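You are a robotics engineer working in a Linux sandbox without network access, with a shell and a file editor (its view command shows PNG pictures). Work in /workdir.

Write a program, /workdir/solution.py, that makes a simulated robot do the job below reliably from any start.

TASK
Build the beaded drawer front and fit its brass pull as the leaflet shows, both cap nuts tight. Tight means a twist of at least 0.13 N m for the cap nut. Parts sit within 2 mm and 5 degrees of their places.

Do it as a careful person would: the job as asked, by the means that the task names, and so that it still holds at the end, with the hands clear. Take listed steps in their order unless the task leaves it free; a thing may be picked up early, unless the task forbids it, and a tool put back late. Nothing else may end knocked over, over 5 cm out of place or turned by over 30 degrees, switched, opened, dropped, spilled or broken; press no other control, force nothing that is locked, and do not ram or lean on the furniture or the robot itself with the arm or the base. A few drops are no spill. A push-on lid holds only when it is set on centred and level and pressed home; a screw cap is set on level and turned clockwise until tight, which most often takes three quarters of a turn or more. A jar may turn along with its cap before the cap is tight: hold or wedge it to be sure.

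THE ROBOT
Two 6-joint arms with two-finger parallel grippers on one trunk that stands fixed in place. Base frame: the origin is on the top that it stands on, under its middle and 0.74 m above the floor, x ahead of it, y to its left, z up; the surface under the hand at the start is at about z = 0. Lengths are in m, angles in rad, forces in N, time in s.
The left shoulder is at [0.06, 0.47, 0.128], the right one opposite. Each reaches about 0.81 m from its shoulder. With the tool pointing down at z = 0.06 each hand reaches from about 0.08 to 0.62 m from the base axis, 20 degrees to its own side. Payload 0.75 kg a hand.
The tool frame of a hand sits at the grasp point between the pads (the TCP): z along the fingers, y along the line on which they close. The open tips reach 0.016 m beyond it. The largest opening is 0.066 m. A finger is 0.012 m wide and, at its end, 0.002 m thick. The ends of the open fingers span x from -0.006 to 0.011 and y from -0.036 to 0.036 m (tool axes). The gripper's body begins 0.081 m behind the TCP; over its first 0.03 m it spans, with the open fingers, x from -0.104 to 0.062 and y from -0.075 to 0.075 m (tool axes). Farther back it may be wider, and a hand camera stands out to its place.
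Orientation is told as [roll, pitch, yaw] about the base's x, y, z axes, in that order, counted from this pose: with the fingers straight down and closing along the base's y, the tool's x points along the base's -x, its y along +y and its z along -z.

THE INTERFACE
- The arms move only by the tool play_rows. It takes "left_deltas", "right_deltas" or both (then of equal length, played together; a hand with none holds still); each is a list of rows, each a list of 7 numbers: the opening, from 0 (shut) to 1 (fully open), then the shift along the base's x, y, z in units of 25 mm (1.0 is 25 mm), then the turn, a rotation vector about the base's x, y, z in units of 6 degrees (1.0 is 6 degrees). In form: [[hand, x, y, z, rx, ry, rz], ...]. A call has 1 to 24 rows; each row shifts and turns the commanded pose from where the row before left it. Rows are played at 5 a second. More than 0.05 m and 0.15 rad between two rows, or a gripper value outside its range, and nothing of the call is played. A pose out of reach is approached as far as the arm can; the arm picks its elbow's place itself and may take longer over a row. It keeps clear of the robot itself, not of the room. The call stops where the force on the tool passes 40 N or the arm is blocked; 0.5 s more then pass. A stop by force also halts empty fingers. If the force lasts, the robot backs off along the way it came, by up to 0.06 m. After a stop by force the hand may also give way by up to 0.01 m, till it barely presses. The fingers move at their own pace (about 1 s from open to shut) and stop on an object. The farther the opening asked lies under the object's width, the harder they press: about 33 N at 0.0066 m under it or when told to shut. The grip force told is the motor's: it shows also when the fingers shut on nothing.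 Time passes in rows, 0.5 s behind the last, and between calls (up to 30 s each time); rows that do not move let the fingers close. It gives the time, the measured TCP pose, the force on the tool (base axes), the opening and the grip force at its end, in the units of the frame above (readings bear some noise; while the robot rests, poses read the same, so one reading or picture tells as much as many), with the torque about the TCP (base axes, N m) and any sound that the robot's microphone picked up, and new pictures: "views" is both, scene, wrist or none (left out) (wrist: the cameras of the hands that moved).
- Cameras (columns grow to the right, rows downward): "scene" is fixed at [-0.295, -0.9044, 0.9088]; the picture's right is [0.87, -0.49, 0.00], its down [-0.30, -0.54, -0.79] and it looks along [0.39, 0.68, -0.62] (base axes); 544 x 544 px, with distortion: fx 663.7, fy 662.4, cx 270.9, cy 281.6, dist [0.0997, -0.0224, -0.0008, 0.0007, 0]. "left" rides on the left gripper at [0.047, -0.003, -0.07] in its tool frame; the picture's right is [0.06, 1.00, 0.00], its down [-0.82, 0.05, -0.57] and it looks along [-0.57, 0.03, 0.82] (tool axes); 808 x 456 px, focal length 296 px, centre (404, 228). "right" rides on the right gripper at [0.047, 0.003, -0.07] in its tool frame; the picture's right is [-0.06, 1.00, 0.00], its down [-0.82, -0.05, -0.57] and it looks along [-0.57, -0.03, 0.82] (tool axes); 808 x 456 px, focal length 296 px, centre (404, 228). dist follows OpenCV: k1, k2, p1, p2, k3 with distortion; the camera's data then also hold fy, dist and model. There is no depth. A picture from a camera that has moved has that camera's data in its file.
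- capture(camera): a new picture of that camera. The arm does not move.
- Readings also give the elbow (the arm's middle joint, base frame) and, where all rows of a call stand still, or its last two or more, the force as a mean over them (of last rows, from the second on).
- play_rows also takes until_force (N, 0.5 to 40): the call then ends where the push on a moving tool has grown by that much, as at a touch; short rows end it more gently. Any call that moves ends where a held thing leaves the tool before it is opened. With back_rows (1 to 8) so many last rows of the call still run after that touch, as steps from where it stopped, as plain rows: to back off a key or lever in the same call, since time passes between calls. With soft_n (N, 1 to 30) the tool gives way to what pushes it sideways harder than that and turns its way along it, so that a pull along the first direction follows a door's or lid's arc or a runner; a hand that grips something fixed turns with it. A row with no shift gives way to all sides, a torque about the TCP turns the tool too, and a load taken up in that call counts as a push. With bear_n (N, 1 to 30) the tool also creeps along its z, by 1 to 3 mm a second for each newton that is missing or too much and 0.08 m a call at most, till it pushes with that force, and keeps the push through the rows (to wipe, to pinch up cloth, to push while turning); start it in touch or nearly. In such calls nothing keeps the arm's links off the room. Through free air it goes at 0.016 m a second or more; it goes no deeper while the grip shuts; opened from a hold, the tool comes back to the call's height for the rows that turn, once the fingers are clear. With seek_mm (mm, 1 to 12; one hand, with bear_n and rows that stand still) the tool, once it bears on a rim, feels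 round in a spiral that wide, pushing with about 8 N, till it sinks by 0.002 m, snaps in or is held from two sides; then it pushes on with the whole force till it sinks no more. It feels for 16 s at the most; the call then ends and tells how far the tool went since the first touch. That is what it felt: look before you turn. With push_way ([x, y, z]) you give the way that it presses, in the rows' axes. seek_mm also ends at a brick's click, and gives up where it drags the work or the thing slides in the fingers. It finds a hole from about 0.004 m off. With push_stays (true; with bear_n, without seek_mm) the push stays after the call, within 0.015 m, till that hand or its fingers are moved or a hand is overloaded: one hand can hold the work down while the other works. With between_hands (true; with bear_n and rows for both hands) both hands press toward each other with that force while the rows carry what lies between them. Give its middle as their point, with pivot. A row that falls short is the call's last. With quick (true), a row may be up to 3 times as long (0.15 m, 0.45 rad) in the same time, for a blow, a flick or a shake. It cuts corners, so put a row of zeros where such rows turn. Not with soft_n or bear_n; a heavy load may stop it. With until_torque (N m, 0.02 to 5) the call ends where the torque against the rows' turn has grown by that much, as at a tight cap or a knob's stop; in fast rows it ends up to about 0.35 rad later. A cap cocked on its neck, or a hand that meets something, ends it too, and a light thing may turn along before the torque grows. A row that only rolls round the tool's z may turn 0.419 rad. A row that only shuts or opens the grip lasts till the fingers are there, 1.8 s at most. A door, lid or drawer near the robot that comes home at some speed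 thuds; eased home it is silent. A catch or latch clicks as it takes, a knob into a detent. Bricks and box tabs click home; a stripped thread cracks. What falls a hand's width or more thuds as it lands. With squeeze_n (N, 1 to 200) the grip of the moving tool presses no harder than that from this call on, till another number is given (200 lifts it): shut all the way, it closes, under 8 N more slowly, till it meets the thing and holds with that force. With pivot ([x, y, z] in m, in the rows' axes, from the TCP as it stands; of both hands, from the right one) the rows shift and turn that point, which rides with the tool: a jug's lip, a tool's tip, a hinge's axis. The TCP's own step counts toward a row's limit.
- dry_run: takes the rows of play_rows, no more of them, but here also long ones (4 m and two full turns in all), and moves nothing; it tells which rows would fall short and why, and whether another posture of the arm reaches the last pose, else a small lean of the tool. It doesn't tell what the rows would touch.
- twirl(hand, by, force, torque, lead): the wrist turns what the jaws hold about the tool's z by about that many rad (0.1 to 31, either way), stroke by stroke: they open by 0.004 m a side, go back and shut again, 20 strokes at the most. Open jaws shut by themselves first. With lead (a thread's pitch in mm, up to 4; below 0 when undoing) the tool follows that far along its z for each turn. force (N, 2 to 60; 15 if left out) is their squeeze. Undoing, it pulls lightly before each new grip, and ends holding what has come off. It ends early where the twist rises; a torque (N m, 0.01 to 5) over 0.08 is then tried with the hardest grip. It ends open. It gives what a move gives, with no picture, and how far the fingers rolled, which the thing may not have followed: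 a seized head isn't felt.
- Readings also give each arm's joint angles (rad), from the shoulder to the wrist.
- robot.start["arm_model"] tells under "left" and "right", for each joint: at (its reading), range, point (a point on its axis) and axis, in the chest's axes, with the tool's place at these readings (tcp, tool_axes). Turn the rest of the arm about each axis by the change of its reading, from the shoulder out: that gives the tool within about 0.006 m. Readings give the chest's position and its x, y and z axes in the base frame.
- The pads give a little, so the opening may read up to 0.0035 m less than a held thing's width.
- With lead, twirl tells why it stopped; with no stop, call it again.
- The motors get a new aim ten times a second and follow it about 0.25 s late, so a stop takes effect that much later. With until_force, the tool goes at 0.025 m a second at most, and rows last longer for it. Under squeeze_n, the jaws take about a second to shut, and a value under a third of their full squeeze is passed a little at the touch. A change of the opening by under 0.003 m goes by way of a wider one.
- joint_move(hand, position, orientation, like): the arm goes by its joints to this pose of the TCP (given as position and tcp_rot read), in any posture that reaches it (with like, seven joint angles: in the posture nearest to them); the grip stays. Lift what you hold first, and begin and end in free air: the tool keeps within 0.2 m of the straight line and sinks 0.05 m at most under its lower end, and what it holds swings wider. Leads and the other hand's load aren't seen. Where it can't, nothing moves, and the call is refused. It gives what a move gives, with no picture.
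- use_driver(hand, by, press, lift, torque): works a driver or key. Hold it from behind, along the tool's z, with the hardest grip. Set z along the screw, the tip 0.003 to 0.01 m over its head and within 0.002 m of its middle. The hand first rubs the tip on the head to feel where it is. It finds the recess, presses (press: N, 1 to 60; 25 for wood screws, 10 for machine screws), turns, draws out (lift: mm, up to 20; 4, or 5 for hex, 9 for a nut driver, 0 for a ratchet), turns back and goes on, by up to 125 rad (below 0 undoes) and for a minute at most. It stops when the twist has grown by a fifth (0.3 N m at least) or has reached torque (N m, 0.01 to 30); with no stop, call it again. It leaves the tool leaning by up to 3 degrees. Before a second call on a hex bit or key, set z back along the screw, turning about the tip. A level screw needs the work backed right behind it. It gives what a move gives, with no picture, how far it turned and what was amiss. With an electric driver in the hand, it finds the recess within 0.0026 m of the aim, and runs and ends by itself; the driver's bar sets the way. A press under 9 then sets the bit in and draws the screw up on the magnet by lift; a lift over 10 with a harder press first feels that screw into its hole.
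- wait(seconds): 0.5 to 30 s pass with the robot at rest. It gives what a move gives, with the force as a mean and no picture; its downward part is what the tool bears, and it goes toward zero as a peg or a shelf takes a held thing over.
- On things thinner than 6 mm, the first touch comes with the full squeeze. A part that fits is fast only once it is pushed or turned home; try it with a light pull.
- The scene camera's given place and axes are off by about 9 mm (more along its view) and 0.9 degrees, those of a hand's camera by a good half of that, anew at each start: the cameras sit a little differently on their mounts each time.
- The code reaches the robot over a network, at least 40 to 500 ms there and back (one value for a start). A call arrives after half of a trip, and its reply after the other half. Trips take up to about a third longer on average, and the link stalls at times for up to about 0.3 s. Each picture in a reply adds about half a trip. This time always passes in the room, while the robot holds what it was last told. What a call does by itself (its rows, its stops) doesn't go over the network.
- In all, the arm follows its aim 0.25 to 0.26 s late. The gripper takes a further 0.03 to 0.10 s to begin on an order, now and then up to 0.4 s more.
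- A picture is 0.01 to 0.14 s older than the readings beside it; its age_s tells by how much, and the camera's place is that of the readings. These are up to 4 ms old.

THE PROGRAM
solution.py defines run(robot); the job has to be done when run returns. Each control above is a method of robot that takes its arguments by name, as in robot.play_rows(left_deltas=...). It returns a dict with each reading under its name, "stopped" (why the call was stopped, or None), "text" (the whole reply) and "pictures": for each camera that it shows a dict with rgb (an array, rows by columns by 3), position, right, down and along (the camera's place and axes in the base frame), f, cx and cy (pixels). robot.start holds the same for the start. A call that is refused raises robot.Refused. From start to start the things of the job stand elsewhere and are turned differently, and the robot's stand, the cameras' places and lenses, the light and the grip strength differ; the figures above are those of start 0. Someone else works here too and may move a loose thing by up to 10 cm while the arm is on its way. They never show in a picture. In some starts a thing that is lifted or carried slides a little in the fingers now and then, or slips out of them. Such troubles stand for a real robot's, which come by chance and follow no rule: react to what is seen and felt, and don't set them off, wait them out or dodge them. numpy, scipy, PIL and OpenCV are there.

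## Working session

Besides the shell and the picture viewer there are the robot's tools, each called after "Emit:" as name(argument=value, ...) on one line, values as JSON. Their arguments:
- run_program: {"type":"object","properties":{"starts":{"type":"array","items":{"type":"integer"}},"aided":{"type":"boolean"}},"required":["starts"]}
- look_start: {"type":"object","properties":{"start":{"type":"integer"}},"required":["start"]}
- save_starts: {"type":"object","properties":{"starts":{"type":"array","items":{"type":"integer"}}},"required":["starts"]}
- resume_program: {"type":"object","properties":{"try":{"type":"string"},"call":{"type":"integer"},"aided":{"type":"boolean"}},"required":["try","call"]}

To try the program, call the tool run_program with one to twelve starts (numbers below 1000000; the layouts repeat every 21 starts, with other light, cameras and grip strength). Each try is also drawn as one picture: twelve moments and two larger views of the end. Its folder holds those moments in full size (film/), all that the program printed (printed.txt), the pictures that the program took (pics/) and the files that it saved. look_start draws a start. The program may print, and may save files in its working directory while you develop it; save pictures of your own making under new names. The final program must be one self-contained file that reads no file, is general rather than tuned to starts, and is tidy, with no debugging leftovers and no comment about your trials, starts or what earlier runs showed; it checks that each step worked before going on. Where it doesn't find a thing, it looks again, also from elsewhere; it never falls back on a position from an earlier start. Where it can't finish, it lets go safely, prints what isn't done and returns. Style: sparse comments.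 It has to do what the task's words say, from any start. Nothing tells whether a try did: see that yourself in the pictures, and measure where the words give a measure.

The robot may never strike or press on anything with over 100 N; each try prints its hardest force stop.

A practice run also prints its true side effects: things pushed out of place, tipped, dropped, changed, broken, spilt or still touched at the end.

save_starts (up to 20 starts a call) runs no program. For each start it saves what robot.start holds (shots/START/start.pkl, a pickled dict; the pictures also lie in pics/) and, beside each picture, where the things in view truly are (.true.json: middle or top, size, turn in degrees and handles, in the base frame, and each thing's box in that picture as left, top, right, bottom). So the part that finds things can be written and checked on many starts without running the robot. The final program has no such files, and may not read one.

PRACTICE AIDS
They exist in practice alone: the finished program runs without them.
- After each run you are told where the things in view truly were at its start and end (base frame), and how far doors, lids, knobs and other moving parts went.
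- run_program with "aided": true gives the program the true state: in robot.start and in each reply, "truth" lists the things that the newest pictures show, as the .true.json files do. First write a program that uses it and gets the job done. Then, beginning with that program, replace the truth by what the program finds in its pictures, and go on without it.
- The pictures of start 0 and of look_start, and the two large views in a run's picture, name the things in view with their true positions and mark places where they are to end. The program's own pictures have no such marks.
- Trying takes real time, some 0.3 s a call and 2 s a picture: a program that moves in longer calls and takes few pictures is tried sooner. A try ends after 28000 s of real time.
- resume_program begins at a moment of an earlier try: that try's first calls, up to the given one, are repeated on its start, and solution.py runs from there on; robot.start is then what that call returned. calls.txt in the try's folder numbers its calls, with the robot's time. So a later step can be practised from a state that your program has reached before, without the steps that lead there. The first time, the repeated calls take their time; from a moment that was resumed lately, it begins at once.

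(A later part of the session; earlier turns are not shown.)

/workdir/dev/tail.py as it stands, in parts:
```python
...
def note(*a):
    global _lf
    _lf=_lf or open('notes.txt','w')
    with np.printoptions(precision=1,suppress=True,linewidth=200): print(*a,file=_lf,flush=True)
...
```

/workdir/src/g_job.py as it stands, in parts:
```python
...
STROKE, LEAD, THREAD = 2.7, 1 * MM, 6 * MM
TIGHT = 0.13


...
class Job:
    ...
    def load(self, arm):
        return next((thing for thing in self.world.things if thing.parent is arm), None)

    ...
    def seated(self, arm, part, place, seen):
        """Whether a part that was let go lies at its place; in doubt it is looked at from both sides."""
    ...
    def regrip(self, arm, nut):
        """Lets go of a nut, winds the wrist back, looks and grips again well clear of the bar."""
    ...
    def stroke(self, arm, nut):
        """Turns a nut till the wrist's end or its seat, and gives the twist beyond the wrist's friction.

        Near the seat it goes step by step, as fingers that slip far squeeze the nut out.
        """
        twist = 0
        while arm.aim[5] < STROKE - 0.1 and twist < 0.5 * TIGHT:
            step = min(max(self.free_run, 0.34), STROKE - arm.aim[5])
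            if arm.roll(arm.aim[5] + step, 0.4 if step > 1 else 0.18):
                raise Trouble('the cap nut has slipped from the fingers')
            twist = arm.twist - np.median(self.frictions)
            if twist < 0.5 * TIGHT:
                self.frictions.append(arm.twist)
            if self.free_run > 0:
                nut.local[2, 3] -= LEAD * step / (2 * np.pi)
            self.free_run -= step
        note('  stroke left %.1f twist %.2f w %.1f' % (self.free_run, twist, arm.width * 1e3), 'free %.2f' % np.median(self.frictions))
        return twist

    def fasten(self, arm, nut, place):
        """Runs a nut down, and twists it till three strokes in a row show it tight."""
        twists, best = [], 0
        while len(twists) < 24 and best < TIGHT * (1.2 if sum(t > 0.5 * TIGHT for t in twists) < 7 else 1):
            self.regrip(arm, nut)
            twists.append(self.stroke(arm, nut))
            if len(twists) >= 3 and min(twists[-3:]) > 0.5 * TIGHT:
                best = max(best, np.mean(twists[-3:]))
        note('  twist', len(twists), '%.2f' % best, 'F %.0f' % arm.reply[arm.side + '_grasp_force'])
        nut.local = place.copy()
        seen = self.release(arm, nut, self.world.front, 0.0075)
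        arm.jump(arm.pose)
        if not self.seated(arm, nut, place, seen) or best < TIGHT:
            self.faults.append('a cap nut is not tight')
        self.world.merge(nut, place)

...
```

```bash
cd /workdir && cat src/c_view.py; cat dev/sm.py dev/nt.sh
```

```text
# ---------------------------------------------------------------- fitting outlines to a picture

LINEAR = ((np.arange(256) / 255) ** 2.2).astype(np.float32)
NOISE = np.random.default_rng(0).standard_normal((600, 6))
NOISE[0] = 0
# bands of a bead's section that are flat at its base and curved at its top: the way they face,
# their points in mm from the middle, and the least change of lightness across them if curved
BEAD_BANDS = [((0, 0, 1), [(0, y, 10.8) for y in (-2.2, -1, 0, 1, 2.2)], 0.3),
              ((0, 1, 0), [(0, 4.3, z) for z in (5, 6.5, 7.5, 8.5)], 0.12),
              ((0, -1, 0), [(0, -4.3, z) for z in (5, 6.5, 7.5, 8.5)], 0.12)]


def expected_contrast(inside, outside):
    """Weights for the steps in yellowness and in lightness across an edge: with their signs, then without."""
    if STEEL in (inside, outside) and {inside, outside} <= {STEEL, DARK}:
        return 0, 0, 2.5, 2.0
    if inside == BRASS and outside < BRASS:
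        return -1.0, 0, 2.3, 1.0
    step = YELLOWNESS[outside] - YELLOWNESS[inside]
    yellow, light = 3.3 * np.sign(step) * (abs(step) > 0.2), 0.8 * ((inside >= DARK) - (outside >= DARK))
    return yellow, light, 0, 0 if light else 0.7 if yellow else 2.5


CONTRAST = np.array([[expected_contrast(i, o) for o in range(8)] for i in range(8)])


class Fit:
    """seen: edge points in view; support: the share of them that the picture bears out."""

    def __init__(self, step, information=None, evidence=None, seen=0.0, support=0.0, strength=0.0):
        self.step, self.information, self.evidence = step, information, evidence
        self.seen, self.support, self.strength = seen, support, strength
        self.good = seen >= 15 and support > 0.55


class View:
    """One picture of a hand camera. Poses here are in the camera's frame."""

    def __init__(self, picture):
        self.f = picture['f']
        self.centre = np.array([picture['cx'], picture['cy']]) - 0.5
        self.linear = LINEAR[picture['rgb']]
        logs = np.log(cv2.GaussianBlur(self.linear, (0, 0), 0.7) + 0.006)
        self.light = logs[..., 1].copy()
        self.red, self.yellow = logs[..., 0] - self.light, self.light - logs[..., 2]
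        self.features = np.dstack([self.yellow, self.light])
        self.hide([])

    def hide(self, polygons):
        self.hidden = np.ones(self.light.shape, np.uint8)
        self.hidden[1:-1, 1:-1] = 0
        for polygon in polygons:
            cv2.fillConvexPoly(self.hidden, cv2.convexHull(np.int32(np.round(polygon))), 1)
        self.buried = cv2.erode(self.hidden, np.ones((25, 25), np.uint8))
        self.hidden = cv2.dilate(self.hidden, np.ones((3, 3), np.uint8))

    def hide_fingers(self, shape, T):
        rows, columns = self.light.shape
        parts = [self.project(apply(T, s.points)) for s in shape.solids]
        skirts = []
        for wedge, knuckle in zip(parts[:2], parts[2:]):
            border = 0 if knuckle[:, 0].mean() < self.centre[0] else columns
            skirts.append(np.vstack([knuckle, wedge[4:], [(border, 0.78 * rows), (border, rows)]]))
        self.hide(parts + skirts)

    def project(self, points):
        return points[..., :2] / np.maximum(points[..., 2:], 0.005) * self.f + self.centre

    def rays(self, pixels):
        return np.c_[(pixels - self.centre) / self.f, np.ones(len(pixels))]

    def sample(self, image, pixels, outside=0):
        return cv2.remap(image, np.float32(pixels), None, cv2.INTER_LINEAR,
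                         borderMode=cv2.BORDER_CONSTANT, borderValue=outside)

    def cast(self, scene, pixels):
        rays = self.rays(pixels)
        depth, stuff = np.full(len(rays), np.inf), np.full(len(rays), GROUND)
        for shape, T in scene:
            eye, local = inv(T)[:3, 3], rays @ T[:3, :3]
            for solid in shape.solids:
                t = solid.hit(eye, local)
                stuff[t < depth] = solid.stuff
                depth = np.minimum(depth, t)
        return depth, stuff

    def segments(self, shape, T):
        """Silhouettes, creases and rims: their ends, a point on the inner side, material and line number."""
        eye, found = inv(T)[:3, 3], []
        for k, solid in enumerate(shape.solids):
            facing = (solid.planes[:, :3] @ eye + solid.planes[:, 3] > 0)[solid.edges[:, 2:]].sum(1)
            pick = np.flatnonzero((facing == 1) | (facing == 2) & solid.sharp & (solid.stuff < FINGER))
            ends = solid.points[solid.edges[pick, :2]]
            found.append((ends[:, 0], ends[:, 1], np.tile(solid.centre, (len(pick), 1)),
                          np.full(len(pick), solid.stuff), facing[pick] == 1))
        for ring in shape.rings:
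            found.append((ring[:-1], ring[1:], np.tile(ring[1:].mean(0), (16, 1)),
                          np.full(16, shape.solids[0].stuff), np.zeros(16, bool)))
        return [np.concatenate(column) for column in zip(*found)]

    def edge_points(self, shape, T, scene):
        """Points on the visible edges, with the contrast that each should show."""
        a, b, inner, stuff, outer = self.segments(shape, T)
        A, B = apply(T, a), apply(T, b)
        length = norm(A - B, axis=1) * self.f / np.maximum(0.09, (A[:, 2] + B[:, 2]) / 2)
        along = np.cumsum(length)
        marks = np.arange(0.5, along[-1], 2.0)
        line = np.searchsorted(along, marks)
        points = b[line] + (a - b)[line] * ((along[line] - marks) / length[line])[:, None]
        P = apply(T, points)
        pixels = self.project(P)
        shown = (P[:, 2] > 0.03) & np.all(abs(pixels - self.centre) < self.centre + 20, axis=1)
        if shown.any():
            shown[shown] = self.sample(self.buried, pixels[None, shown])[0] == 0
        long = (norm(a - b, axis=1) > 0.04)[line]
        keep = np.concatenate([group[::1 + len(group) // 220]
                               for group in (np.flatnonzero(shown & long), np.flatnonzero(shown & ~long))])
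        points, P, pixels, line = points[keep], P[keep], pixels[keep], line[keep]
        normal = np.cross(A, B)
        normal = (normal * -np.sign((normal * apply(T, inner)).sum(1, keepdims=True)))[line, :2]
        normal /= norm(normal, axis=1, keepdims=True) + 1e-12
        offsets = np.concatenate([pixels, pixels + 2.5 * normal, pixels - 2.5 * normal])
        depth, seen = (v.reshape(3, -1) for v in self.cast([(shape, T), *scene], offsets))
        inside, outside = stuff[line], seen[1]
        contrast = CONTRAST[inside, outside]
        strong = outer[line] & (contrast[:, :2] != 0).any(1)
        ok = (depth[0] > P[:, 2] - 1.2 * MM) & (seen[2] == inside)
        ok &= (inside != KNUCKLE) & (outside < FINGER) & (strong | (inside != FINGER))
        return points[ok], normal[ok], contrast[ok], line[ok], strong[ok]

    def motion(self, points, normal, T):
        P = apply(T, points)
        g = self.f / P[:, 2:] * np.c_[normal, -(normal * P[:, :2]).sum(1) / P[:, 2]] @ T[:3, :3]
        return self.project(P), np.c_[g, np.cross(points, g)]

    def profiles(self, pixels, normal, contrast, reach):
        """Edge strength at each half pixel from -reach to reach along the normals."""
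        t = np.arange(-2 * reach - 3, 2 * reach + 4) / 2
        grid = pixels[:, None] + normal[:, None] * t[:, None]
        values, hidden = self.sample(self.features, grid), self.sample(self.hidden, grid, 1) > 0
        step = values[:, 6:] - values[:, :-6]
        strength = (step * contrast[:, None, :2] + abs(step) * contrast[:, None, 2:]).sum(2)
        hidden = hidden[:, 6:] | hidden[:, :-6]
        return np.where(hidden, 0, strength), hidden

    def locate(self, pixels, normal, at):
        """Refines edge positions on the linear colours, where blur is even on both sides."""
        t = np.arange(-4, 5) / 2
        for _ in range(2):
            colour = self.sample(self.linear, pixels[:, None] + normal[:, None] * (at[:, None] + t)[..., None])
            low, high = colour[:, 0], colour[:, -1]
            weight = (high - low) / (high + low + 0.01) ** 2
            rise = ((colour - low[:, None]) * weight[:, None]).sum(2)
            share = np.clip(rise / (rise[:, -1:] + 1e-9), 0, 1)
            at = at + np.clip(2.25 - share.sum(1) / 2, -1, 1)
        return at

    def looks(self, pixels, normal):
        """How sharp each edge is, unlike grain or shade, and how much yellower its inner side is."""
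        across = self.sample(self.features, pixels[:, None] + normal[:, None] * np.arange(-8, 6)[:, None])
        bend = abs(across[:, 6:] - 2 * across[:, 4:-2] + across[:, 2:-4]) @ (1, 4)
        inner = across[:, :8] - across[:, 10:13].mean(1, keepdims=True)
        gain = (inner[..., 0] + 0.3 * np.maximum(inner[..., 1], 0)).max(1)
        return np.tanh(bend[:, 1:].max(1)), np.tanh(5 * np.maximum(gain, 0))

    def roundness(self, shape, T):
        """Positive if the shading says that a bead's round side is where this pose has it."""
        T = T @ shape.upright
        eye, total = inv(T)[:3, 3], 0.0
        along = np.linspace(-0.46, 0.46, 50)[:, None, None] * (shape.size[0], 0, 0)
        for end, (normal, section, least) in itertools.product((1, -1), BEAD_BANDS):
            points = along + (np.array(section) * (0, 1, end) + (0, 0, 11)) * MM
            sight, pixels = eye - points[:, 0], self.project(apply(T, points))
            facing = sight * (0, 1, end) @ normal > 0.55 * norm(sight, axis=1)
            shown = facing & ~self.sample(self.hidden, pixels, 1).any(1)
            total += end * np.tanh(np.ptp(self.sample(self.light, pixels), axis=1)[shown] / least - 1).sum()
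        return total

    def hollowness(self, shape, T):
        """How clearly the picture shows each hole that faces the camera, from -1 to 1, summed."""
        total, shifts = 0.0, np.array(list(itertools.product(np.arange(-2, 2.1, 0.5), repeat=2)))
        for ring in shape.rings:
            ring = apply(T, ring[1:])
            middle = ring.mean(0)
            outward = middle - apply(T, shape.solids[0].centre)
            facing = -outward @ middle / norm(outward) / norm(middle)
            if facing > 0.25 and not self.sample(self.hidden, self.project(ring)[None], 1).any():
                inner, outer = (self.sample(self.light, shifts[:, None] + self.project(middle + f * (ring - middle)))
                                for f in (0.7, 1.3))
                total += facing * np.tanh(np.median(outer - inner, axis=1).max() / 0.15 - 1)
        return total

    def search(self, edges, T, step, S, scale):
        """Best of many poses drawn from the prior, in ever smaller clouds."""
        points, normal, contrast, _, strong = edges
        pixels, J = self.motion(points, normal, T @ expand(step))
        root, stiffness = np.linalg.cholesky(S), np.linalg.inv(S)
        sway = np.sqrt(np.mean(np.square(J @ root).sum(1))) * scale
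        reach = int(np.clip(3.5 * sway + 2, 4, 60))
        strength, hidden = self.profiles(pixels, normal, contrast, reach)
        votes = np.float32(np.where(hidden, 0.2, np.tanh(strength)))
        weight = np.where(strong, 1, 0.5) * min(1, 80 / len(points))
        move = np.zeros(6)
        while True:
            span = 2 * int(sway / 2) + 1
            soft = cv2.blur(cv2.dilate(votes, np.ones((1, span), np.uint8)), (span, 1))
            tries = move + 1.2 * scale * NOISE @ root.T
            at = np.clip(np.rint(2 * (tries @ J.T + reach)).astype(int), 0, 4 * reach)
            total = step + tries
            score = soft[np.arange(len(points)), at] @ weight - 0.5 * (total @ stiffness * total).sum(1)
            move = tries[score.argmax()]
            sway, scale = sway / 2, scale / 2
            if sway < 0.6:
                return step + move

    def covers(self, shape, T):
        """How well a pose is shown: the share of it in view, over its distance."""
        P = apply(T, np.linspace(shape.corners, shape.corners[::-1], 7).reshape(-1, 3))
        shown = (self.sample(self.hidden, self.project(P)[None], 1)[0] == 0) & (P[:, 2] > 0.03)
        return shown.mean() / norm(T[:3, 3]) if norm(T[:3, 3]) < 0.6 else 0.0

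    def best_fit(self, shape, T, S, scene, tries, starts=()):
        starts = [*starts, *NOISE[:tries] @ np.linalg.cholesky(S).T]
        return max((self.fit(shape, T, S, scene, start) for start in starts),
                   key=lambda fit: fit.strength * min(fit.seen, 40))

    def fit(self, shape, T, S, scene, step):
        """Most likely correction of the pose T, whose error has the covariance S."""
        stiffness = np.linalg.inv(S)
        for scale in (1.0, 0.4, None):
            edges = self.edge_points(shape, T @ expand(step), scene)
            if len(edges[0]) < 10:
                return Fit(step)
            if scale:
                step = self.search(edges, T, step, S, scale)
        points, normal, contrast, line, strong = edges
        rows, rounded = np.arange(len(points)), 'bead' in shape.kind
        for tolerance in (2.0, 1.2, 0.8):
            pixels, J = self.motion(points, normal, T @ expand(step))
            strength, hidden = self.profiles(pixels, normal, contrast, 4)
            t = np.arange(-8, 9) / 2
            peak = (strength / (1 + (t / (2 * tolerance)) ** 2)).argmax(1)
            visible = ~hidden[:, 5:12].any(1)
            found = visible & (strength[rows, peak] > 0.35)
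            miss = self.locate(pixels, normal, t[peak])
            # the last unknown is how far blur and glare make the outline swell
            J = np.c_[J, strong]
            prior = np.zeros((7, 7))
            prior[:6, :6], prior[6, 6] = stiffness, 1 / (1.5 if rounded else 0.3) ** 2
            variance = (0.5 ** 2 + np.bincount(line, found)[line] * 0.25 ** 2) * np.where(strong, 1, 3)
            change = np.zeros(7)
            for _ in range(3):
                weight = found / variance / (1 + ((miss - J @ change) / tolerance) ** 2) ** 2
                information = J.T @ (J * weight[:, None])
                change = np.linalg.solve(information + prior, J.T @ (weight * miss) - prior @ np.r_[step, 0])
            step = step + change[:6]
        swell = information[6, 6] + prior[6, 6]
        information = information[:6, :6] - np.outer(information[:6, 6], information[6, :6]) / swell
        crisp, golden = self.looks(pixels + normal * (J @ change)[:, None], normal)
        agree = found & (abs(miss - J @ change) < 1.5) & ((crisp > 0.45) | ~strong)
        count = visible * np.where(strong, 1, 0.3)
        share = count / max(count.sum(), 1)
        merit = agree * np.tanh(strength[rows, peak])
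        if shape.solids[0].stuff == BRASS:
            snug = 0.6 + 0.4 * agree if rounded else 0.3 + 0.7 * found * np.exp(-((miss - J @ change) / 1.0) ** 2)
            merit = np.where(strong, crisp * golden * snug, merit)
        return Fit(step, information, (information + stiffness) @ step, count.sum(), share @ agree, share @ merit)

import sys,glob,re
AB={'short frame piece':'SF','long frame piece':'LF','long bead':'LB','short bead':'SB','foot':'ft','pull bar':'bar','cap nut':'nut'}
for r in sorted(glob.glob('/workdir/runs/%s_start*'%sys.argv[1]),key=lambda r:int(r.split('start')[1])):
    o=[];h=0;t=''
    for l in open(r+'/notes.txt'):
        l=l.strip(); m=re.match(r'(\d+) pick (.*) (left|right)',l)
        if m: o.append(' %s:%s%s'%(m[1],AB[m[2]],m[3][0].upper())); h=0
        elif 'put False' in l: o.append('>')
        elif l.startswith('hover'): h+=1; o.append('+' if h>1 else '')
        elif l.startswith('examine'): o.append('{e%s}'%re.search(r' (\d \d\.\d\d)',l)[1])
        elif l.startswith('round'): o.append('{%s}'%l)
        elif l.startswith('surveyed'): o.append('{survey}')
        elif l.startswith('askew'): o.append('a')
        elif l.startswith('twist'): o.append('(%s)'%l[6:])
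        elif 'TROUBLE' in l:
            x=l.split('TROUBLE ')[1]
            for k,v in AB.items(): x=x.replace(k,v)
            x=re.sub(r'stopped in row \d+ \(\w+ hand\): |; the commanded.*|the | and its place are not both','',x)
            o.append('[%s %s]'%(l.split()[0],x[:32]))
        elif 'Error' in l: o.append(l)
        elif '-----' in l: t=l[:-6]
    print('S'+r.split('start')[1],''.join(o),'|',t)
#!/bin/bash
# notes of the newest run of a start, from call $2 on, $3 lines
r=$(ls -d /workdir/runs/*_start$1 | tail -1)
awk -v a=${2:-0} '/^[0-9]+ /{if($1>=a)p=1} p' $r/notes.txt | grep -v '^  File\|^    ' | sed 's/  */ /g; s/\[ /[/g; s/frame piece/fr/' | cut -c1-${4:-150} | head -${3:-60}
```

```bash
cd /workdir && ls -t tmp | head -20; cat > tmp/ny.py <<'EOF'
import pickle,sys,numpy as np
f=open(sys.argv[1]+'/log.pk','rb')
last=None
while True:
    try: r=pickle.load(f)
    except EOFError: break
    T=r['out'].get('truth')
    if not T: continue
    T=T['things'] if isinstance(T,dict) else T
    df=next((t for t in T if t['name']=='drawer front'),None)
    ns=[t for t in T if t['name'].startswith('cap nut') and t['centre'][2]>.055]
    if df and ns and r['out'].get('pictures'):
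        print(r['n'],[(round(t['centre'][2]*1e3,2),round((t['yaw']-df['yaw'])%360,1)) for t in ns])
EOF
python tmp/ny.py runs/024_start121 | head -70
```

```text
a.png
s6.py
t6.py
c_view_before.py
t12.py
s5.py
s4.py
s3.py
s2.py
s1.py
cn.py
t11.py
t10.py
t9.py
t8.py
t7.py
b.png
t5.py
t4.py
t1.py
```

```bash
cd /workdir && for r in 021_start111 022_start111; do echo $r; python tmp/ny.py runs/$r | tail -32 | tr '\n' ' '; echo; done; cat dev/r6.py; cat runs/022_start111/notes.txt | tail -50 | cut -c1-170
```

```text
021_start111
275 [(90.0, 2.0)] 276 [(75.0, 2.0)] 277 [(70.0, 2.0)] 282 [(66.0, 106.0)] 284 [(66.0, 106.0)] 290 [(66.0, 157.0)] 297 [(65.0, 210.0)] 302 [(64.0, 266.0)] 307 [(63.0, 320.0)] 314 [(62.0, 13.0)] 319 [(61.0, 66.0)] 324 [(61.0, 351.0)] 330 [(61.0, 351.0)] 337 [(61.0, 348.0)] 344 [(61.0, 348.0)] 351 [(61.0, 349.0)] 357 [(61.0, 349.0)] 362 [(61.0, 349.0)] 368 [(61.0, 349.0)] 374 [(61.0, 349.0)] 381 [(61.0, 349.0)] 388 [(61.0, 349.0)] 440 [(61.0, 349.0)] 447 [(61.0, 349.0)] 451 [(61.0, 349.0)] 458 [(61.0, 349.0)] 465 [(61.0, 349.0)] 471 [(61.0, 349.0)] 
022_start111
275 [(90.0, 3.0)] 276 [(74.0, 3.0)] 277 [(69.0, 1.0)] 284 [(67.0, 104.0)] 286 [(67.0, 104.0)] 292 [(66.0, 155.0)] 298 [(65.0, 208.0)] 304 [(64.0, 263.0)] 311 [(63.0, 318.0)] 318 [(62.0, 11.0)] 325 [(62.0, 63.0)] 331 [(61.0, 292.0)] 336 [(61.0, 252.0)] 341 [(61.0, 252.0)] 348 [(61.0, 251.0)] 352 [(61.0, 251.0)] 356 [(61.0, 250.0)] 363 [(61.0, 249.0)] 368 [(61.0, 249.0)] 372 [(61.0, 249.0)] 376 [(61.0, 248.0)] 384 [(61.0, 246.0)] 394 [(61.0, 245.0)] 414 [(61.0, 244.0)] 448 [(61.0, 244.0)] 453 [(61.0, 245.0)] 459 [(61.0, 245.0)] 463 [(61.0, 246.0)] 469 [(61.0, 248.0)] 
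# practice harness: nut twist experiments
def nuttruth(job,arm,nut):
    T=arm.reply.get('truth') or []; T=T['things'] if isinstance(T,dict) else T
    df=[t for t in T if t['name']=='drawer front']; c=[t for t in T if t['name']=='cap nut']
    if not(df and c): return 'none'
    t=min(c,key=lambda t:norm(np.array(t['centre'])-nut.pose[:3,3])); job.full=t
    return 'yaw %.1f z %.1f df %s %.1f'%(wrap(t['yaw']-df[0]['yaw'],360),t['centre'][2]*1e3,np.round(np.array(df[0]['centre'][:2])*1e3,1),df[0]['yaw'])
def regrip2(self,arm,nut,h,x,at=-STROKE,wide=0):
    world=self.world
    goal=lambda h=h:self.round_nut(arm,nut,h*MM)@shift(x=-x*MM)
    off=lambda:(offset(inv(goal())@arm.pose)[:3]*1e3).round(1)
    arm.set_grip(opening_for(nut.shape))
    if getattr(self,'deep',0): arm.glide(goal(6),pace=.004); self.deep=0
    arm.roll(at,picture=True)
    view=world.open_view(arm)
    for d in (1,6):
        world.front.loosen(d,d,0,0,0,6*d); ok=world.follow(view,world.front,3*d).good
        ok=world.follow(view,nut,3).good and ok
        if ok: break
    else: raise SystemError('lost')
    tr=nuttruth(self,arm,nut); b=off()
    if h<2: arm.settle(goal(5),2.5,3); arm.glide(goal(),pace=.003); self.deep=1
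    arm.settle(goal(),2.5,3); c=off()
    arm.set_grip(0)
    note(arm.robot.n,tr,'seen',b,'gripped',off(),'w %.1f'%(arm.width*1e3),'re'*(d>1))
    if abs(arm.width-.02)>.003: raise SystemError('missed')
def tighten(self,arm,nut,place):
    for k in range(14):
        regrip2(self,arm,nut,5.5,.8 if k<6 else 2)
        start,stopped=arm.q[5],arm.roll(STROKE if k<6 else -.4,.4 if k<6 else .1,until_torque=0.04)
        note('   stop',bool(stopped),'rolled %.2f'%(arm.q[5]-start),'twist %.2f'%arm.twist)
        nut.local[2,3]=max(place[2,3],nut.local[2,3]-LEAD*(arm.q[5]-start)/(2*np.pi))
        if stopped and k>=6: break
    across=wrap(arm.q[5]+yaw_of(inv(arm.pose)@self.world.front.pose),np.pi)
    note('across',across)
    for h,pace,T in ((5,.04,.08),(5,.04,.11),(5,.04,.14),(5,.04,.17),(5,.04,.2),(5,.18,.14),(5,.18,.2),(3,.04,.17),(-3,.04,.14),(-3,.04,.2)):
        regrip2(self,arm,nut,h,2.3,across-.12); q=arm.q[5]
        s=arm.roll(arm.aim[5]+(.35 if h>2 else .24),pace,until_torque=T)
        note('   h',h,'pace',pace,'T',T,'stop',str(s)[30:60],'rolled %.2f'%(arm.q[5]-q),'twist %.2f'%(arm.twist),'w %.1f'%(arm.width*1e3))
    for h in (5,-3):
        regrip2(self,arm,nut,h,2.3,across-.12); X=[]
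        for k in range(10):
            arm.roll(arm.aim[5]+.02,.05); X.append((arm.twist*100,(arm.aim[5]-arm.q[5])*1e3,arm.width*1e4))
        for k in range(4):
            arm.call('wait',seconds=1.5); X.append((arm.twist*100,(arm.aim[5]-arm.q[5])*1e3,arm.width*1e4))
        for r in np.array(X).T: note('   ',*r.round().astype(int))
    arm.set_grip(opening_for(nut.shape)); arm.roll(across-.12); X=[]
    for k in range(10):
        arm.roll(arm.aim[5]+.02,.05); X.append((arm.twist*100,(arm.aim[5]-arm.q[5])*1e3))
    for r in np.array(X).T: note('  free',*r.round().astype(int))
    for T in (.04,.08,.12,.16):
        regrip2(self,arm,nut,5,2.3,across); q=arm.q[5]
        s=arm.roll(arm.aim[5]-.3,.02,until_torque=T)
        note('   undo T',T,'stop',bool(s),'rolled %.2f'%(arm.q[5]-q))
    regrip2(self,arm,nut,5,2.3,across)
    raise SystemError('end')
Job.tighten=tighten
def run(robot):
    try:
        job=_job(robot); job.work()
    except Exception as e:
        note(_tb.format_exc()[-300:])
345 yaw -108.0 z 61.0 df [330. -61.] -90.0 seen [-0.7 -0.2  1.4] gripped [0.8 0.3 0.9] w 19.8 
   h 5 pace 0.04 T 0.11 stop  rolled 0.33 twist 0.27 w 20.3
349 yaw -109.0 z 61.0 df [330. -61.] -90.0 seen [ 0.1 -1.2  0.6] gripped [ 0.7 -0.4  0.7] w 19.9 
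   h 5 pace 0.04 T 0.14 stop  rolled 0.33 twist 0.27 w 20.0
353 yaw -109.0 z 61.0 df [330. -61.] -90.0 seen [-0.  -0.9  0.2] gripped [ 0.5 -0.4  0.1] w 19.9 
   h 5 pace 0.04 T 0.17 stop  rolled 0.33 twist 0.34 w 20.0
360 yaw -110.0 z 61.0 df [330. -61.] -90.0 seen [-0.5 -1.5 -0.1] gripped [ 1.  -0.1  1.2] w 19.6 
   h 5 pace 0.04 T 0.2 stop  rolled 0.33 twist 0.26 w 20.0
365 yaw -111.0 z 61.0 df [330. -61.] -90.0 seen [ 1.7 -0.3  1. ] gripped [0.1 0.6 0.7] w 19.6 
   h 5 pace 0.18 T 0.14 stop  rolled 0.33 twist 0.33 w 20.1
369 yaw -111.0 z 61.0 df [330. -61.] -90.0 seen [ 0.9 -1.   0.3] gripped [-0.3 -0.8  0.3] w 19.9 
   h 5 pace 0.18 T 0.2 stop  rolled 0.33 twist 0.32 w 20.0
373 yaw -111.0 z 61.0 df [330. -61.] -90.0 seen [ 0.3 -1.9 -2. ] gripped [ 0.3 -0.7 -1.8] w 20.1 
   h 3 pace 0.04 T 0.17 stop  rolled 0.35 twist 0.24 w 20.2
380 yaw -112.0 z 61.0 df [330. -61.] -90.0 seen [ 0.6 -1.1 -8.4] gripped [0.7 0.5 0.4] w 19.1 
381    STOP play_rows stopped in row 7 (right hand): the torque grew by the amount asked; the commanded pose is now the measured one
   h -3 pace 0.04 T 0.14 stop  the torque grew by the amount rolled 0.21 twist -0.06 w 18.7
390 yaw -114.0 z 61.0 df [330. -61.] -90.0 seen [ 1.9 -1.7 -7.9] gripped [-1.4 -0.3 -1.1] w 19.3 
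   h -3 pace 0.04 T 0.2 stop  rolled 0.22 twist 0.42 w 19.0
398 yaw -115.0 z 61.0 df [330. -61.] -90.0 seen [ 0.4 -1.5 -0.4] gripped [-0.8  0.1  0.2] w 19.9 
    15 20 14 19 22 25 25 27 27 28 19 18 17 17
    24 20 19 21 22 22 24 27 26 25 21 21 21 21
    200 201 201 200 200 200 200 200 200 200 200 200 200 200
419 yaw -116.0 z 61.0 df [330. -61.] -90.0 seen [-0.9 -0.6 -7.7] gripped [1.  0.4 1.9] w 19.4 
    14 15 12 10 9 4 10 13 20 23 21 20 20 18
    23 18 17 19 14 17 18 17 25 22 21 21 21 18
    194 196 195 192 191 191 188 187 187 187 190 190 190 190
  free 13 17 12 14 14 14 14 15 14 14
  free 22 19 17 20 17 17 19 18 17 18
450 yaw -116.0 z 61.0 df [329. -62.] -90.0 seen [-1.9 -2.1 -3. ] gripped [ 1.3 -0.1  1.5] w 19.9 
451    STOP play_rows stopped in row 9 (right hand): the torque grew by the amount asked; the commanded pose is now the measured one
   undo T 0.04 stop True rolled -0.13
456 yaw -115.0 z 61.0 df [329. -62.] -90.0 seen [1.  0.2 1.6] gripped [-0.7 -0.3  0.2] w 19.9 
457    STOP play_rows stopped in row 5 (right hand): the torque grew by the amount asked; the commanded pose is now the measured one
   undo T 0.08 stop True rolled -0.06
460 yaw -115.0 z 61.0 df [329. -62.] -90.0 seen [0.1 0.8 0.1] gripped [ 0.  -0.1  0.2] w 19.8 
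   undo T 0.12 stop False rolled -0.27
466 yaw -114.0 z 61.0 df [329. -62.] -90.0 seen [-0.8  0.7  0.2] gripped [ 0.4  0.4 -0.1] w 19.8 
   undo T 0.16 stop False rolled -0.28
471 yaw -112.0 z 61.0 df [329. -62.] -90.0 seen [1.3 1.4 0.2] gripped [-0.1  0.5 -0.9] w 19.6 
^^^^^^^^^^^^^^
  File "solution.py", line 1921, in advance
    self.fasten(arm, nut, place)
    ~~~~~~~~~~~^^^^^^^^^^^^^^^^^
  File "solution.py", line 1855, in fasten
    twist = self.tighten(arm, nut, place)
  File "solution.py", line 2096, in tighten
    raise SystemError('end')
SystemError: end
```

```bash
cd /workdir && for s in 108 111 121 125; do echo S$s; grep -E "stroke|twist|pick cap" runs/023_start$s/notes.txt | sed -E 's/ *stroke left ([-0-9.]+) twist ([-0-9.]+) w ([0-9.]+) free ([-0-9.]+)/\2/' | tr '\n' ' ' | sed 's/[0-9]* pick cap nut/\n/g' | cut -c1-400; echo; done; grep -h "free" runs/023_start1{08,11}/notes.txt | awk '{print $NF}' | uniq | tr '\n' ' '
```

```text
S108

 right cost 4.4 [ 256.8 -238.1    6.2] tilt -10 x -3  
 left cost 0.2 [289.1 -27.4  27.3] tilt 0 x -3  0.00 0.04 0.01 -0.01 0.01 0.07 0.08 0.08 0.13 0.13 0.11 0.13 0.14 0.07 0.11 0.08 0.10 0.10 0.12 0.08 0.13 0.09 0.11 0.07   twist 24 0.13 F 21 
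 right cost 4.4 [ 254.9 -299.5    6.7] tilt -10 x -3  
 left cost 0.2 [282.6 -18.7  27.2] tilt 0 x -3  -0.01 0.01 -0.04 0.03 0.02 0.02 0.10 0.12 0.15 0.20   twist 10 0.16 F 21 

S111

 right cost 0.3 [ 246.2 -399.     5.2] tilt 0 x -3  -0.02 0.00 -0.01 0.01 -0.04 -0.01 0.09 0.19 0.09 0.19   twist 10 0.16 F 21 
 right cost 0.5 [ 248.  -459.1    4.4] tilt 0 x -3  -0.03 -0.05 0.02 0.00 0.01 -0.02 0.09 0.08 0.07 0.12 0.10 0.11 0.13 0.13 0.08 0.07 0.08 0.13 0.08 0.08 0.08 0.09 0.11 0.10   twist 24 0.12 F 21 

S121

 right cost 0.3 [ 240.7 -296.9    5.7] tilt 0 x -3  -0.05 -0.01 -0.01 0.01 -0.02 0.06 0.12 0.31 0.27   twist 9 0.23 F 33 
 right cost 4.3 [ 245.8 -344.     4.9] tilt -10 x -3  
 left cost 0.1 [250.6  16.6  25.8] tilt 0 x -3  0.01 0.04 -0.07 -0.01 0.01 0.06 0.09 0.12 0.26   twist 9 0.16 F 33 

S125

 right cost 0.3 [ 262.6 -385.8    4.7] tilt 0 x -3  -0.08 0.00 -0.01 -0.01 0.00 0.04 0.11 0.17 0.18 0.14   twist 10 0.16 F 30 
 right cost 0.4 [ 262.9 -445.5    3.9] tilt 0 x -3  -0.03 -0.06 0.00 0.02 -0.01 0.01 0.10 0.21 0.17   twist 9 0.16 F 30 

0.13 0.14 0.13 0.14 0.15 0.16 0.11 0.12 0.11 0.12 0.13 0.14 0.13 0.15 0.13 0.14 0.15 0.16 
```

```bash
cd /workdir && python - <<'EOF'
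import re
p='src/g_job.py'; s=open(p).read()
s=s.replace("""TIGHT = 0.13
""","""# the pads creep, so a wrist that has come to rest reads only about half of the twist that it gave
TIGHT, RESTING = 0.13, 0.5
""")
s=s.replace("""        while arm.aim[5] < STROKE - 0.1 and twist < 0.5 * TIGHT:""","""        while arm.aim[5] < STROKE - 0.1 and twist < TIGHT:""")
s=s.replace("""            twist = arm.twist - np.median(self.frictions)
            if twist < 0.5 * TIGHT:""","""            twist = (arm.twist - np.median(self.frictions)) / RESTING
            if twist < TIGHT:""")
a=s.index("    def fasten("); b=s.index("        nut.local = place.copy()")
s=s[:a]+'''    def fasten(self, arm, nut, place):
        """Runs a nut down, and twists it on till several fresh grips in a row show it tight."""
        twists, tight = [], False
        for _ in range(22):
            self.regrip(arm, nut)
            twist = self.stroke(arm, nut)
            twists = twists + [twist] if twist >= TIGHT else []
            tight = len(twists) >= 5 or len(twists) >= 3 and np.mean(twists[-3:]) > 2.4 * TIGHT
            if tight:
                break
        note('  twist', _ + 1, '%.2f' % (np.mean(twists[-3:]) * RESTING), 'F %.0f' % arm.reply[arm.side + '_grasp_force'])
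'''+s[b:]
s=s.replace("if not self.seated(arm, nut, place, seen) or best < TIGHT:","if not (self.seated(arm, nut, place, seen) and tight):")
open(p,'w').write(s)
EOF
for s in 108 111 121 125; do echo S$s; awk '/pick long bead/{p=1} /pick short bead/{p=0} p' runs/023_start$s/notes.txt | grep -v -- '-----' | sed 's/  */ /g; s/\[ /[/g; s/ sd .*//' | cut -c1-100 | tr '\n' ';' | sed 's/;[0-9]* pick/\npick/g; s/; hover/\n   hover/g'; echo; done
```

```text
S108
117 pick long bead right cost 0.9 [422. -199.4 8.6] tilt -20 x 0 ;128 TROUBLE the grip missed the long bead; examine long bead 0 0.89 [422.8 -214.9 6.9] lean 0
pick long bead right cost 0.9 [422.8 -214.9 6.9] tilt 20 x 0 ; grasp [1.1 0. -0. 0.1 4.6 -0.1]; round False 17.5;162 put True [314.6 91.1 12.1] w 8.2; look 1.00 1.00 [0.6 -0.1 0.3 -3.6 -7.4 -2. ]
   hover [0. -1.2 1.1 -3.6 -3.3 0.1]; first [-0.2 -0.3 -3. 2.8 1. -2. ]; push [1.4 -0.6 4.2 -0.9 -8.2 1.5] 3; push [1.7 -0.6 4.2 -1.7 -11.1 -1.1] 3; push [2.1 -0.2 4.4 -0.8 -9.1 -0.5] 2; askew [2.8 45. 19.8] 61
   hover [-1.6 -0.4 -1. 3.4 6. -0.7]; first [-1.4 0.3 -3.3 6.3 2.2 -4.9]; push [-2.3 0.3 -1. 3.1 2.1 -3.4] 3; level [0.8 45.5 14.8] -25; placed True [0.3 0.6 3.4 24.4 46.6 2.7] 0.9 8.6; placed True [-0.3 0.6 -0.6 26.3 0.5 -1.2] 0.8 0.8
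pick long bead right cost 1.9 [465.6 -197.1 -1. ] tilt -30 x 0 ; grasp [-0.2 0. 0.1 0.7 -1. 0.3];196 put True [405.2 90. 12.1] w 8.1; look 0.98 0.95 [-0.4 0. 0.7 0. -17.2 0.3]
   hover [-0.5 0.1 0.7 0.6 2. -4.2]; first [0.6 0. -2.1 -1.7 -5.1 -4. ]; push [-0.5 1.2 0.8 4.2 5. -5.8] 3; level [1. -45.6 19.2] 12; placed True [4.2 0.6 8.3 11.6 -21.1 -1.8] 0.8 10.6; placed True [5.1 0.4 6.9 3.1 -58.3 2. ] 0.6 13.3; placed True [6.4 0.5 8.8 -7.1 -84. -0.9] 0.7 18.0;212 TROUBLE the long bead does not sit right
pick long bead left cost 0.2 [406.2 82.7 20.9] tilt 0 x 0 ; grasp [0.3 -0. -0.6 0.2 -1.1 0.1];229 put True [405.7 89.6 12.1] w 8.2; look 0.93 0.96 [-2. -0. -3.9 -0.9 -40.4 1.7]
   hover [0.1 1.1 -1.1 2. -2.4 -0.6]; first [-1.2 0.1 -0.7 -2.8 2.7 -0.8]; push [-1.5 -1.3 10.8 -6.8 2.8 -1. ] 2; push [-1. -0.9 3.7 -9.6 5.9 -1.1] 2; push [-1.1 -1.1 3.7 -9.5 7.9 -1.1] 2; askew [-6.1 -46.1 15.9] -83
   hover [0.1 -1. -0.8 -0.3 -1.1 -0.6]; first [-0.5 0.1 -1. 4.7 -1.3 -0.1]; push [-0.2 -0.9 9.2 2.7 -4.2 -3.3] 2; push [-0.7 -0.6 -0.4 -4. 0.9 -5.1] 2; level [-2.1 -45.9 12.1] 9; placed True [-0.3 -0.6 0.6 -8.2 -5.2 -0.9] 0.7 1.2;
S111
155 pick long bead right cost 0.1 [448.8 -366.5 8.1] tilt 0 x 0 ; grasp [-0.6 -0. -2.5 -0.1 -1.8 -0.1];167 put True [294.9 -55.9 12.2] w 8.1; look 0.99 0.99 [-0. -0.2 2.3 -5.5 -15.3 -3.3]
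   hover [-1. 0.3 -1.6 3.9 3. -2.3]; first [1.7 -0.7 -1.7 1. -6. -2.3]; push [0.6 -0.6 6.8 6. 0.9 -4.2] 2; push [1.8 -0.8 3.9 -3. -13.1 -4.3] 2; push [2. -0.8 3.8 -4. -13.1 -2.3] 2; askew [5. 44.1 19. ] 52
   hover [0.3 -0. 0.2 1. -2.3 -0.2]; first [-0.6 0.7 -5.5 10. 9.7 -0.5]; push [0.1 0.4 -0.4 6. 2.6 -0.3] 3; level [2. 45.1 15.2] -21; placed True [-0.2 0.9 3.2 29.4 26.6 -0.8] 1.0 6.3; placed True [0.3 1. 1. 27.4 5.4 -2.4] 1.2 1.7
pick long bead right cost 0.2 [409.6 -356.5 4.6] tilt 0 x 0 ; grasp [0.8 0. 0.3 0.5 2.6 0. ];200 put True [384.7 -49.5 12.1] w 8.0; look 0.96 0.94 [-0.8 -0.2 -3.1 -5.1 -35.6 -0.7]
   hover [-0.4 -1.3 -0.9 -4.2 0.5 -1.4]; first [0.1 1.5 -1.4 5.8 -4.6 1. ]; push [0.9 1.4 8. 0.8 -11.6 0.8] 2; push [-0.4 1.8 4.4 9.7 2.4 1.3] 2; push [-0.5 1.8 4.3 12.6 6.3 1.4] 2; askew [6.2 -46.6 17.4] -84
   hover [0.1 -0.1 1.3 2.2 -2.8 0.5]; first [0.3 0.5 -3.4 -0.8 -9.9 1.2]; push [0.4 0.5 -0.8 2.1 -0.9 -1.3] 3; level [-1. -45.2 14.5] -5; placed True [1.7 0.4 2.2 3.6 20.2 -0.1] 0.5 4.4; placed True [1. 0.2 0.7 -6.9 6.3 2.1] 0.6 1.4;
S121
118 pick long bead right cost 0.3 [452.8 -260.6 5.1] tilt 10 x 0 ; grasp [-0. 0. 1. 1.6 -2.4 -0.3];126 put True [285.1 39.8 12. ] w 8.0; look 1.00 1.00 [1.4 -0.1 3.1 7.5 0.2 -3.3]
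   hover [0.1 -0.5 -1.5 1.3 -0.2 -1.9]; first [1.1 0.2 -0.4 3.4 -4.1 -1.2]; push [0.1 -0.1 3.4 1.2 4.8 0.3] 2; push [1.1 -0.4 1.3 -3.3 -5.5 0.2] 2; askew [0. 44.4 20.2] 55
   hover [0.2 -0.5 -1. -2.2 0.9 1.2]; first [-0.3 -0.3 -2.7 0.6 7.9 0.5]; push [0.5 -0.2 1.5 -2.1 -1.3 0.2] 3; askew [2.9 44.5 19.4] 60
   hover [0.6 0.2 -1.1 -0.4 -3. -1.4]; first [0.5 -0.5 -4.9 2.1 10.1 -0.6]; push [1.7 -0.7 1.9 -4.3 -6.2 -0.5] 3; push [1.8 -0.8 1.9 -4.3 -6.2 -0.5] 3; push [1.6 -0.8 1.9 0.1 5.1 0.8] 2; askew [6.9 44.3 19.7] 63
   hover [-2.3 0.8 -1.1 3.3 10.8 -0.4]; first [1.2 -0.4 -1.6 -0.3 -0.3 0.4]; push [-0.7 -0.2 3. 3.3 11.8 0.1] 2; push [0.1 -0.6 -0.7 -2.4 1.5 -0.5] 2; level [0.8 44.6 16. ] -3; placed True [-2. -0.4 3.1 -6.1 10.9 3.3] 0.8 4.3; placed True [-1.3 -0.5 1.1 -5.7 0.1 3.3] 0.8 1.2
pick long bead right cost 0.6 [412. -259.1 5.8] tilt -10 x 0 ; grasp [-0.1 0. -0.9 0.7 -1.1 0.3];177 put True [375. 37.9 12.1] w 7.9; look 1.00 0.97 [-0.8 0. 0.7 3.4 -2.5 -0.9]
   hover [0.1 -0.4 1.5 0.6 -0.1 1.8]; first [-0.8 0.4 -0.7 0.6 -0.1 2.2]; push [0.2 1.2 4.5 -0.1 -11.1 2.3] 2; push [0. 1. -0.4 6.1 4.3 2. ] 2; level [-0.4 -45.7 15.3] -16; placed True [0.2 1.1 2.3 37.8 28. 1.9] 1.3 5.5; placed True [-0.2 1. 0.5 34.3 15.7 3.9] 1.5 2.4;
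S125
134 pick long bead right cost 0.1 [466.7 -358.7 6.3] tilt 0 x 0 ; grasp [0.1 -0. 0.1 -0.9 2. 0. ];141 put True [325.3 -71.6 12.1] w 7.8; look 0.86 0.96 [-0.1 0. 1.2 -4.9 -4.6 -3. ]
   hover [-0.3 0.8 0.6 1.6 -1.2 -1.7]; first [0.1 0.4 -3.9 8.3 -4.7 -3. ]; push [-0.2 0.1 -1.1 5.4 -0. 1.1] 3; level [-0.7 45.2 14.4] 6; placed True [-2.9 0.2 3.1 8.6 3.2 0.8] 0.3 3.5
pick long bead right cost 0.5 [425.8 -358. 6.3] tilt -10 x 0 ; grasp [0.5 -0. 0.9 -1.1 3.8 -0.2];161 put True [346.3 16. 12.1] w 8.0; look 0.81 0.92 [0. -0. 1.5 -0.4 -10.6 -1.6]
   hover [-0.4 1. 0.4 4.6 2.4 0.5]; first [0.2 -0.3 -3.5 4.4 -0.7 1.2]; push [0.4 -0.3 -1. -0.7 -0.7 1.1] 3; level [0.2 -45.2 16.2] 4; placed True [-1.9 -0.2 3.4 0.1 11.1 6.1] 0.9 4.6; placed True [-1.7 -0.1 0.9 9.6 -7.2 2.4] 0.6 1.7;
```

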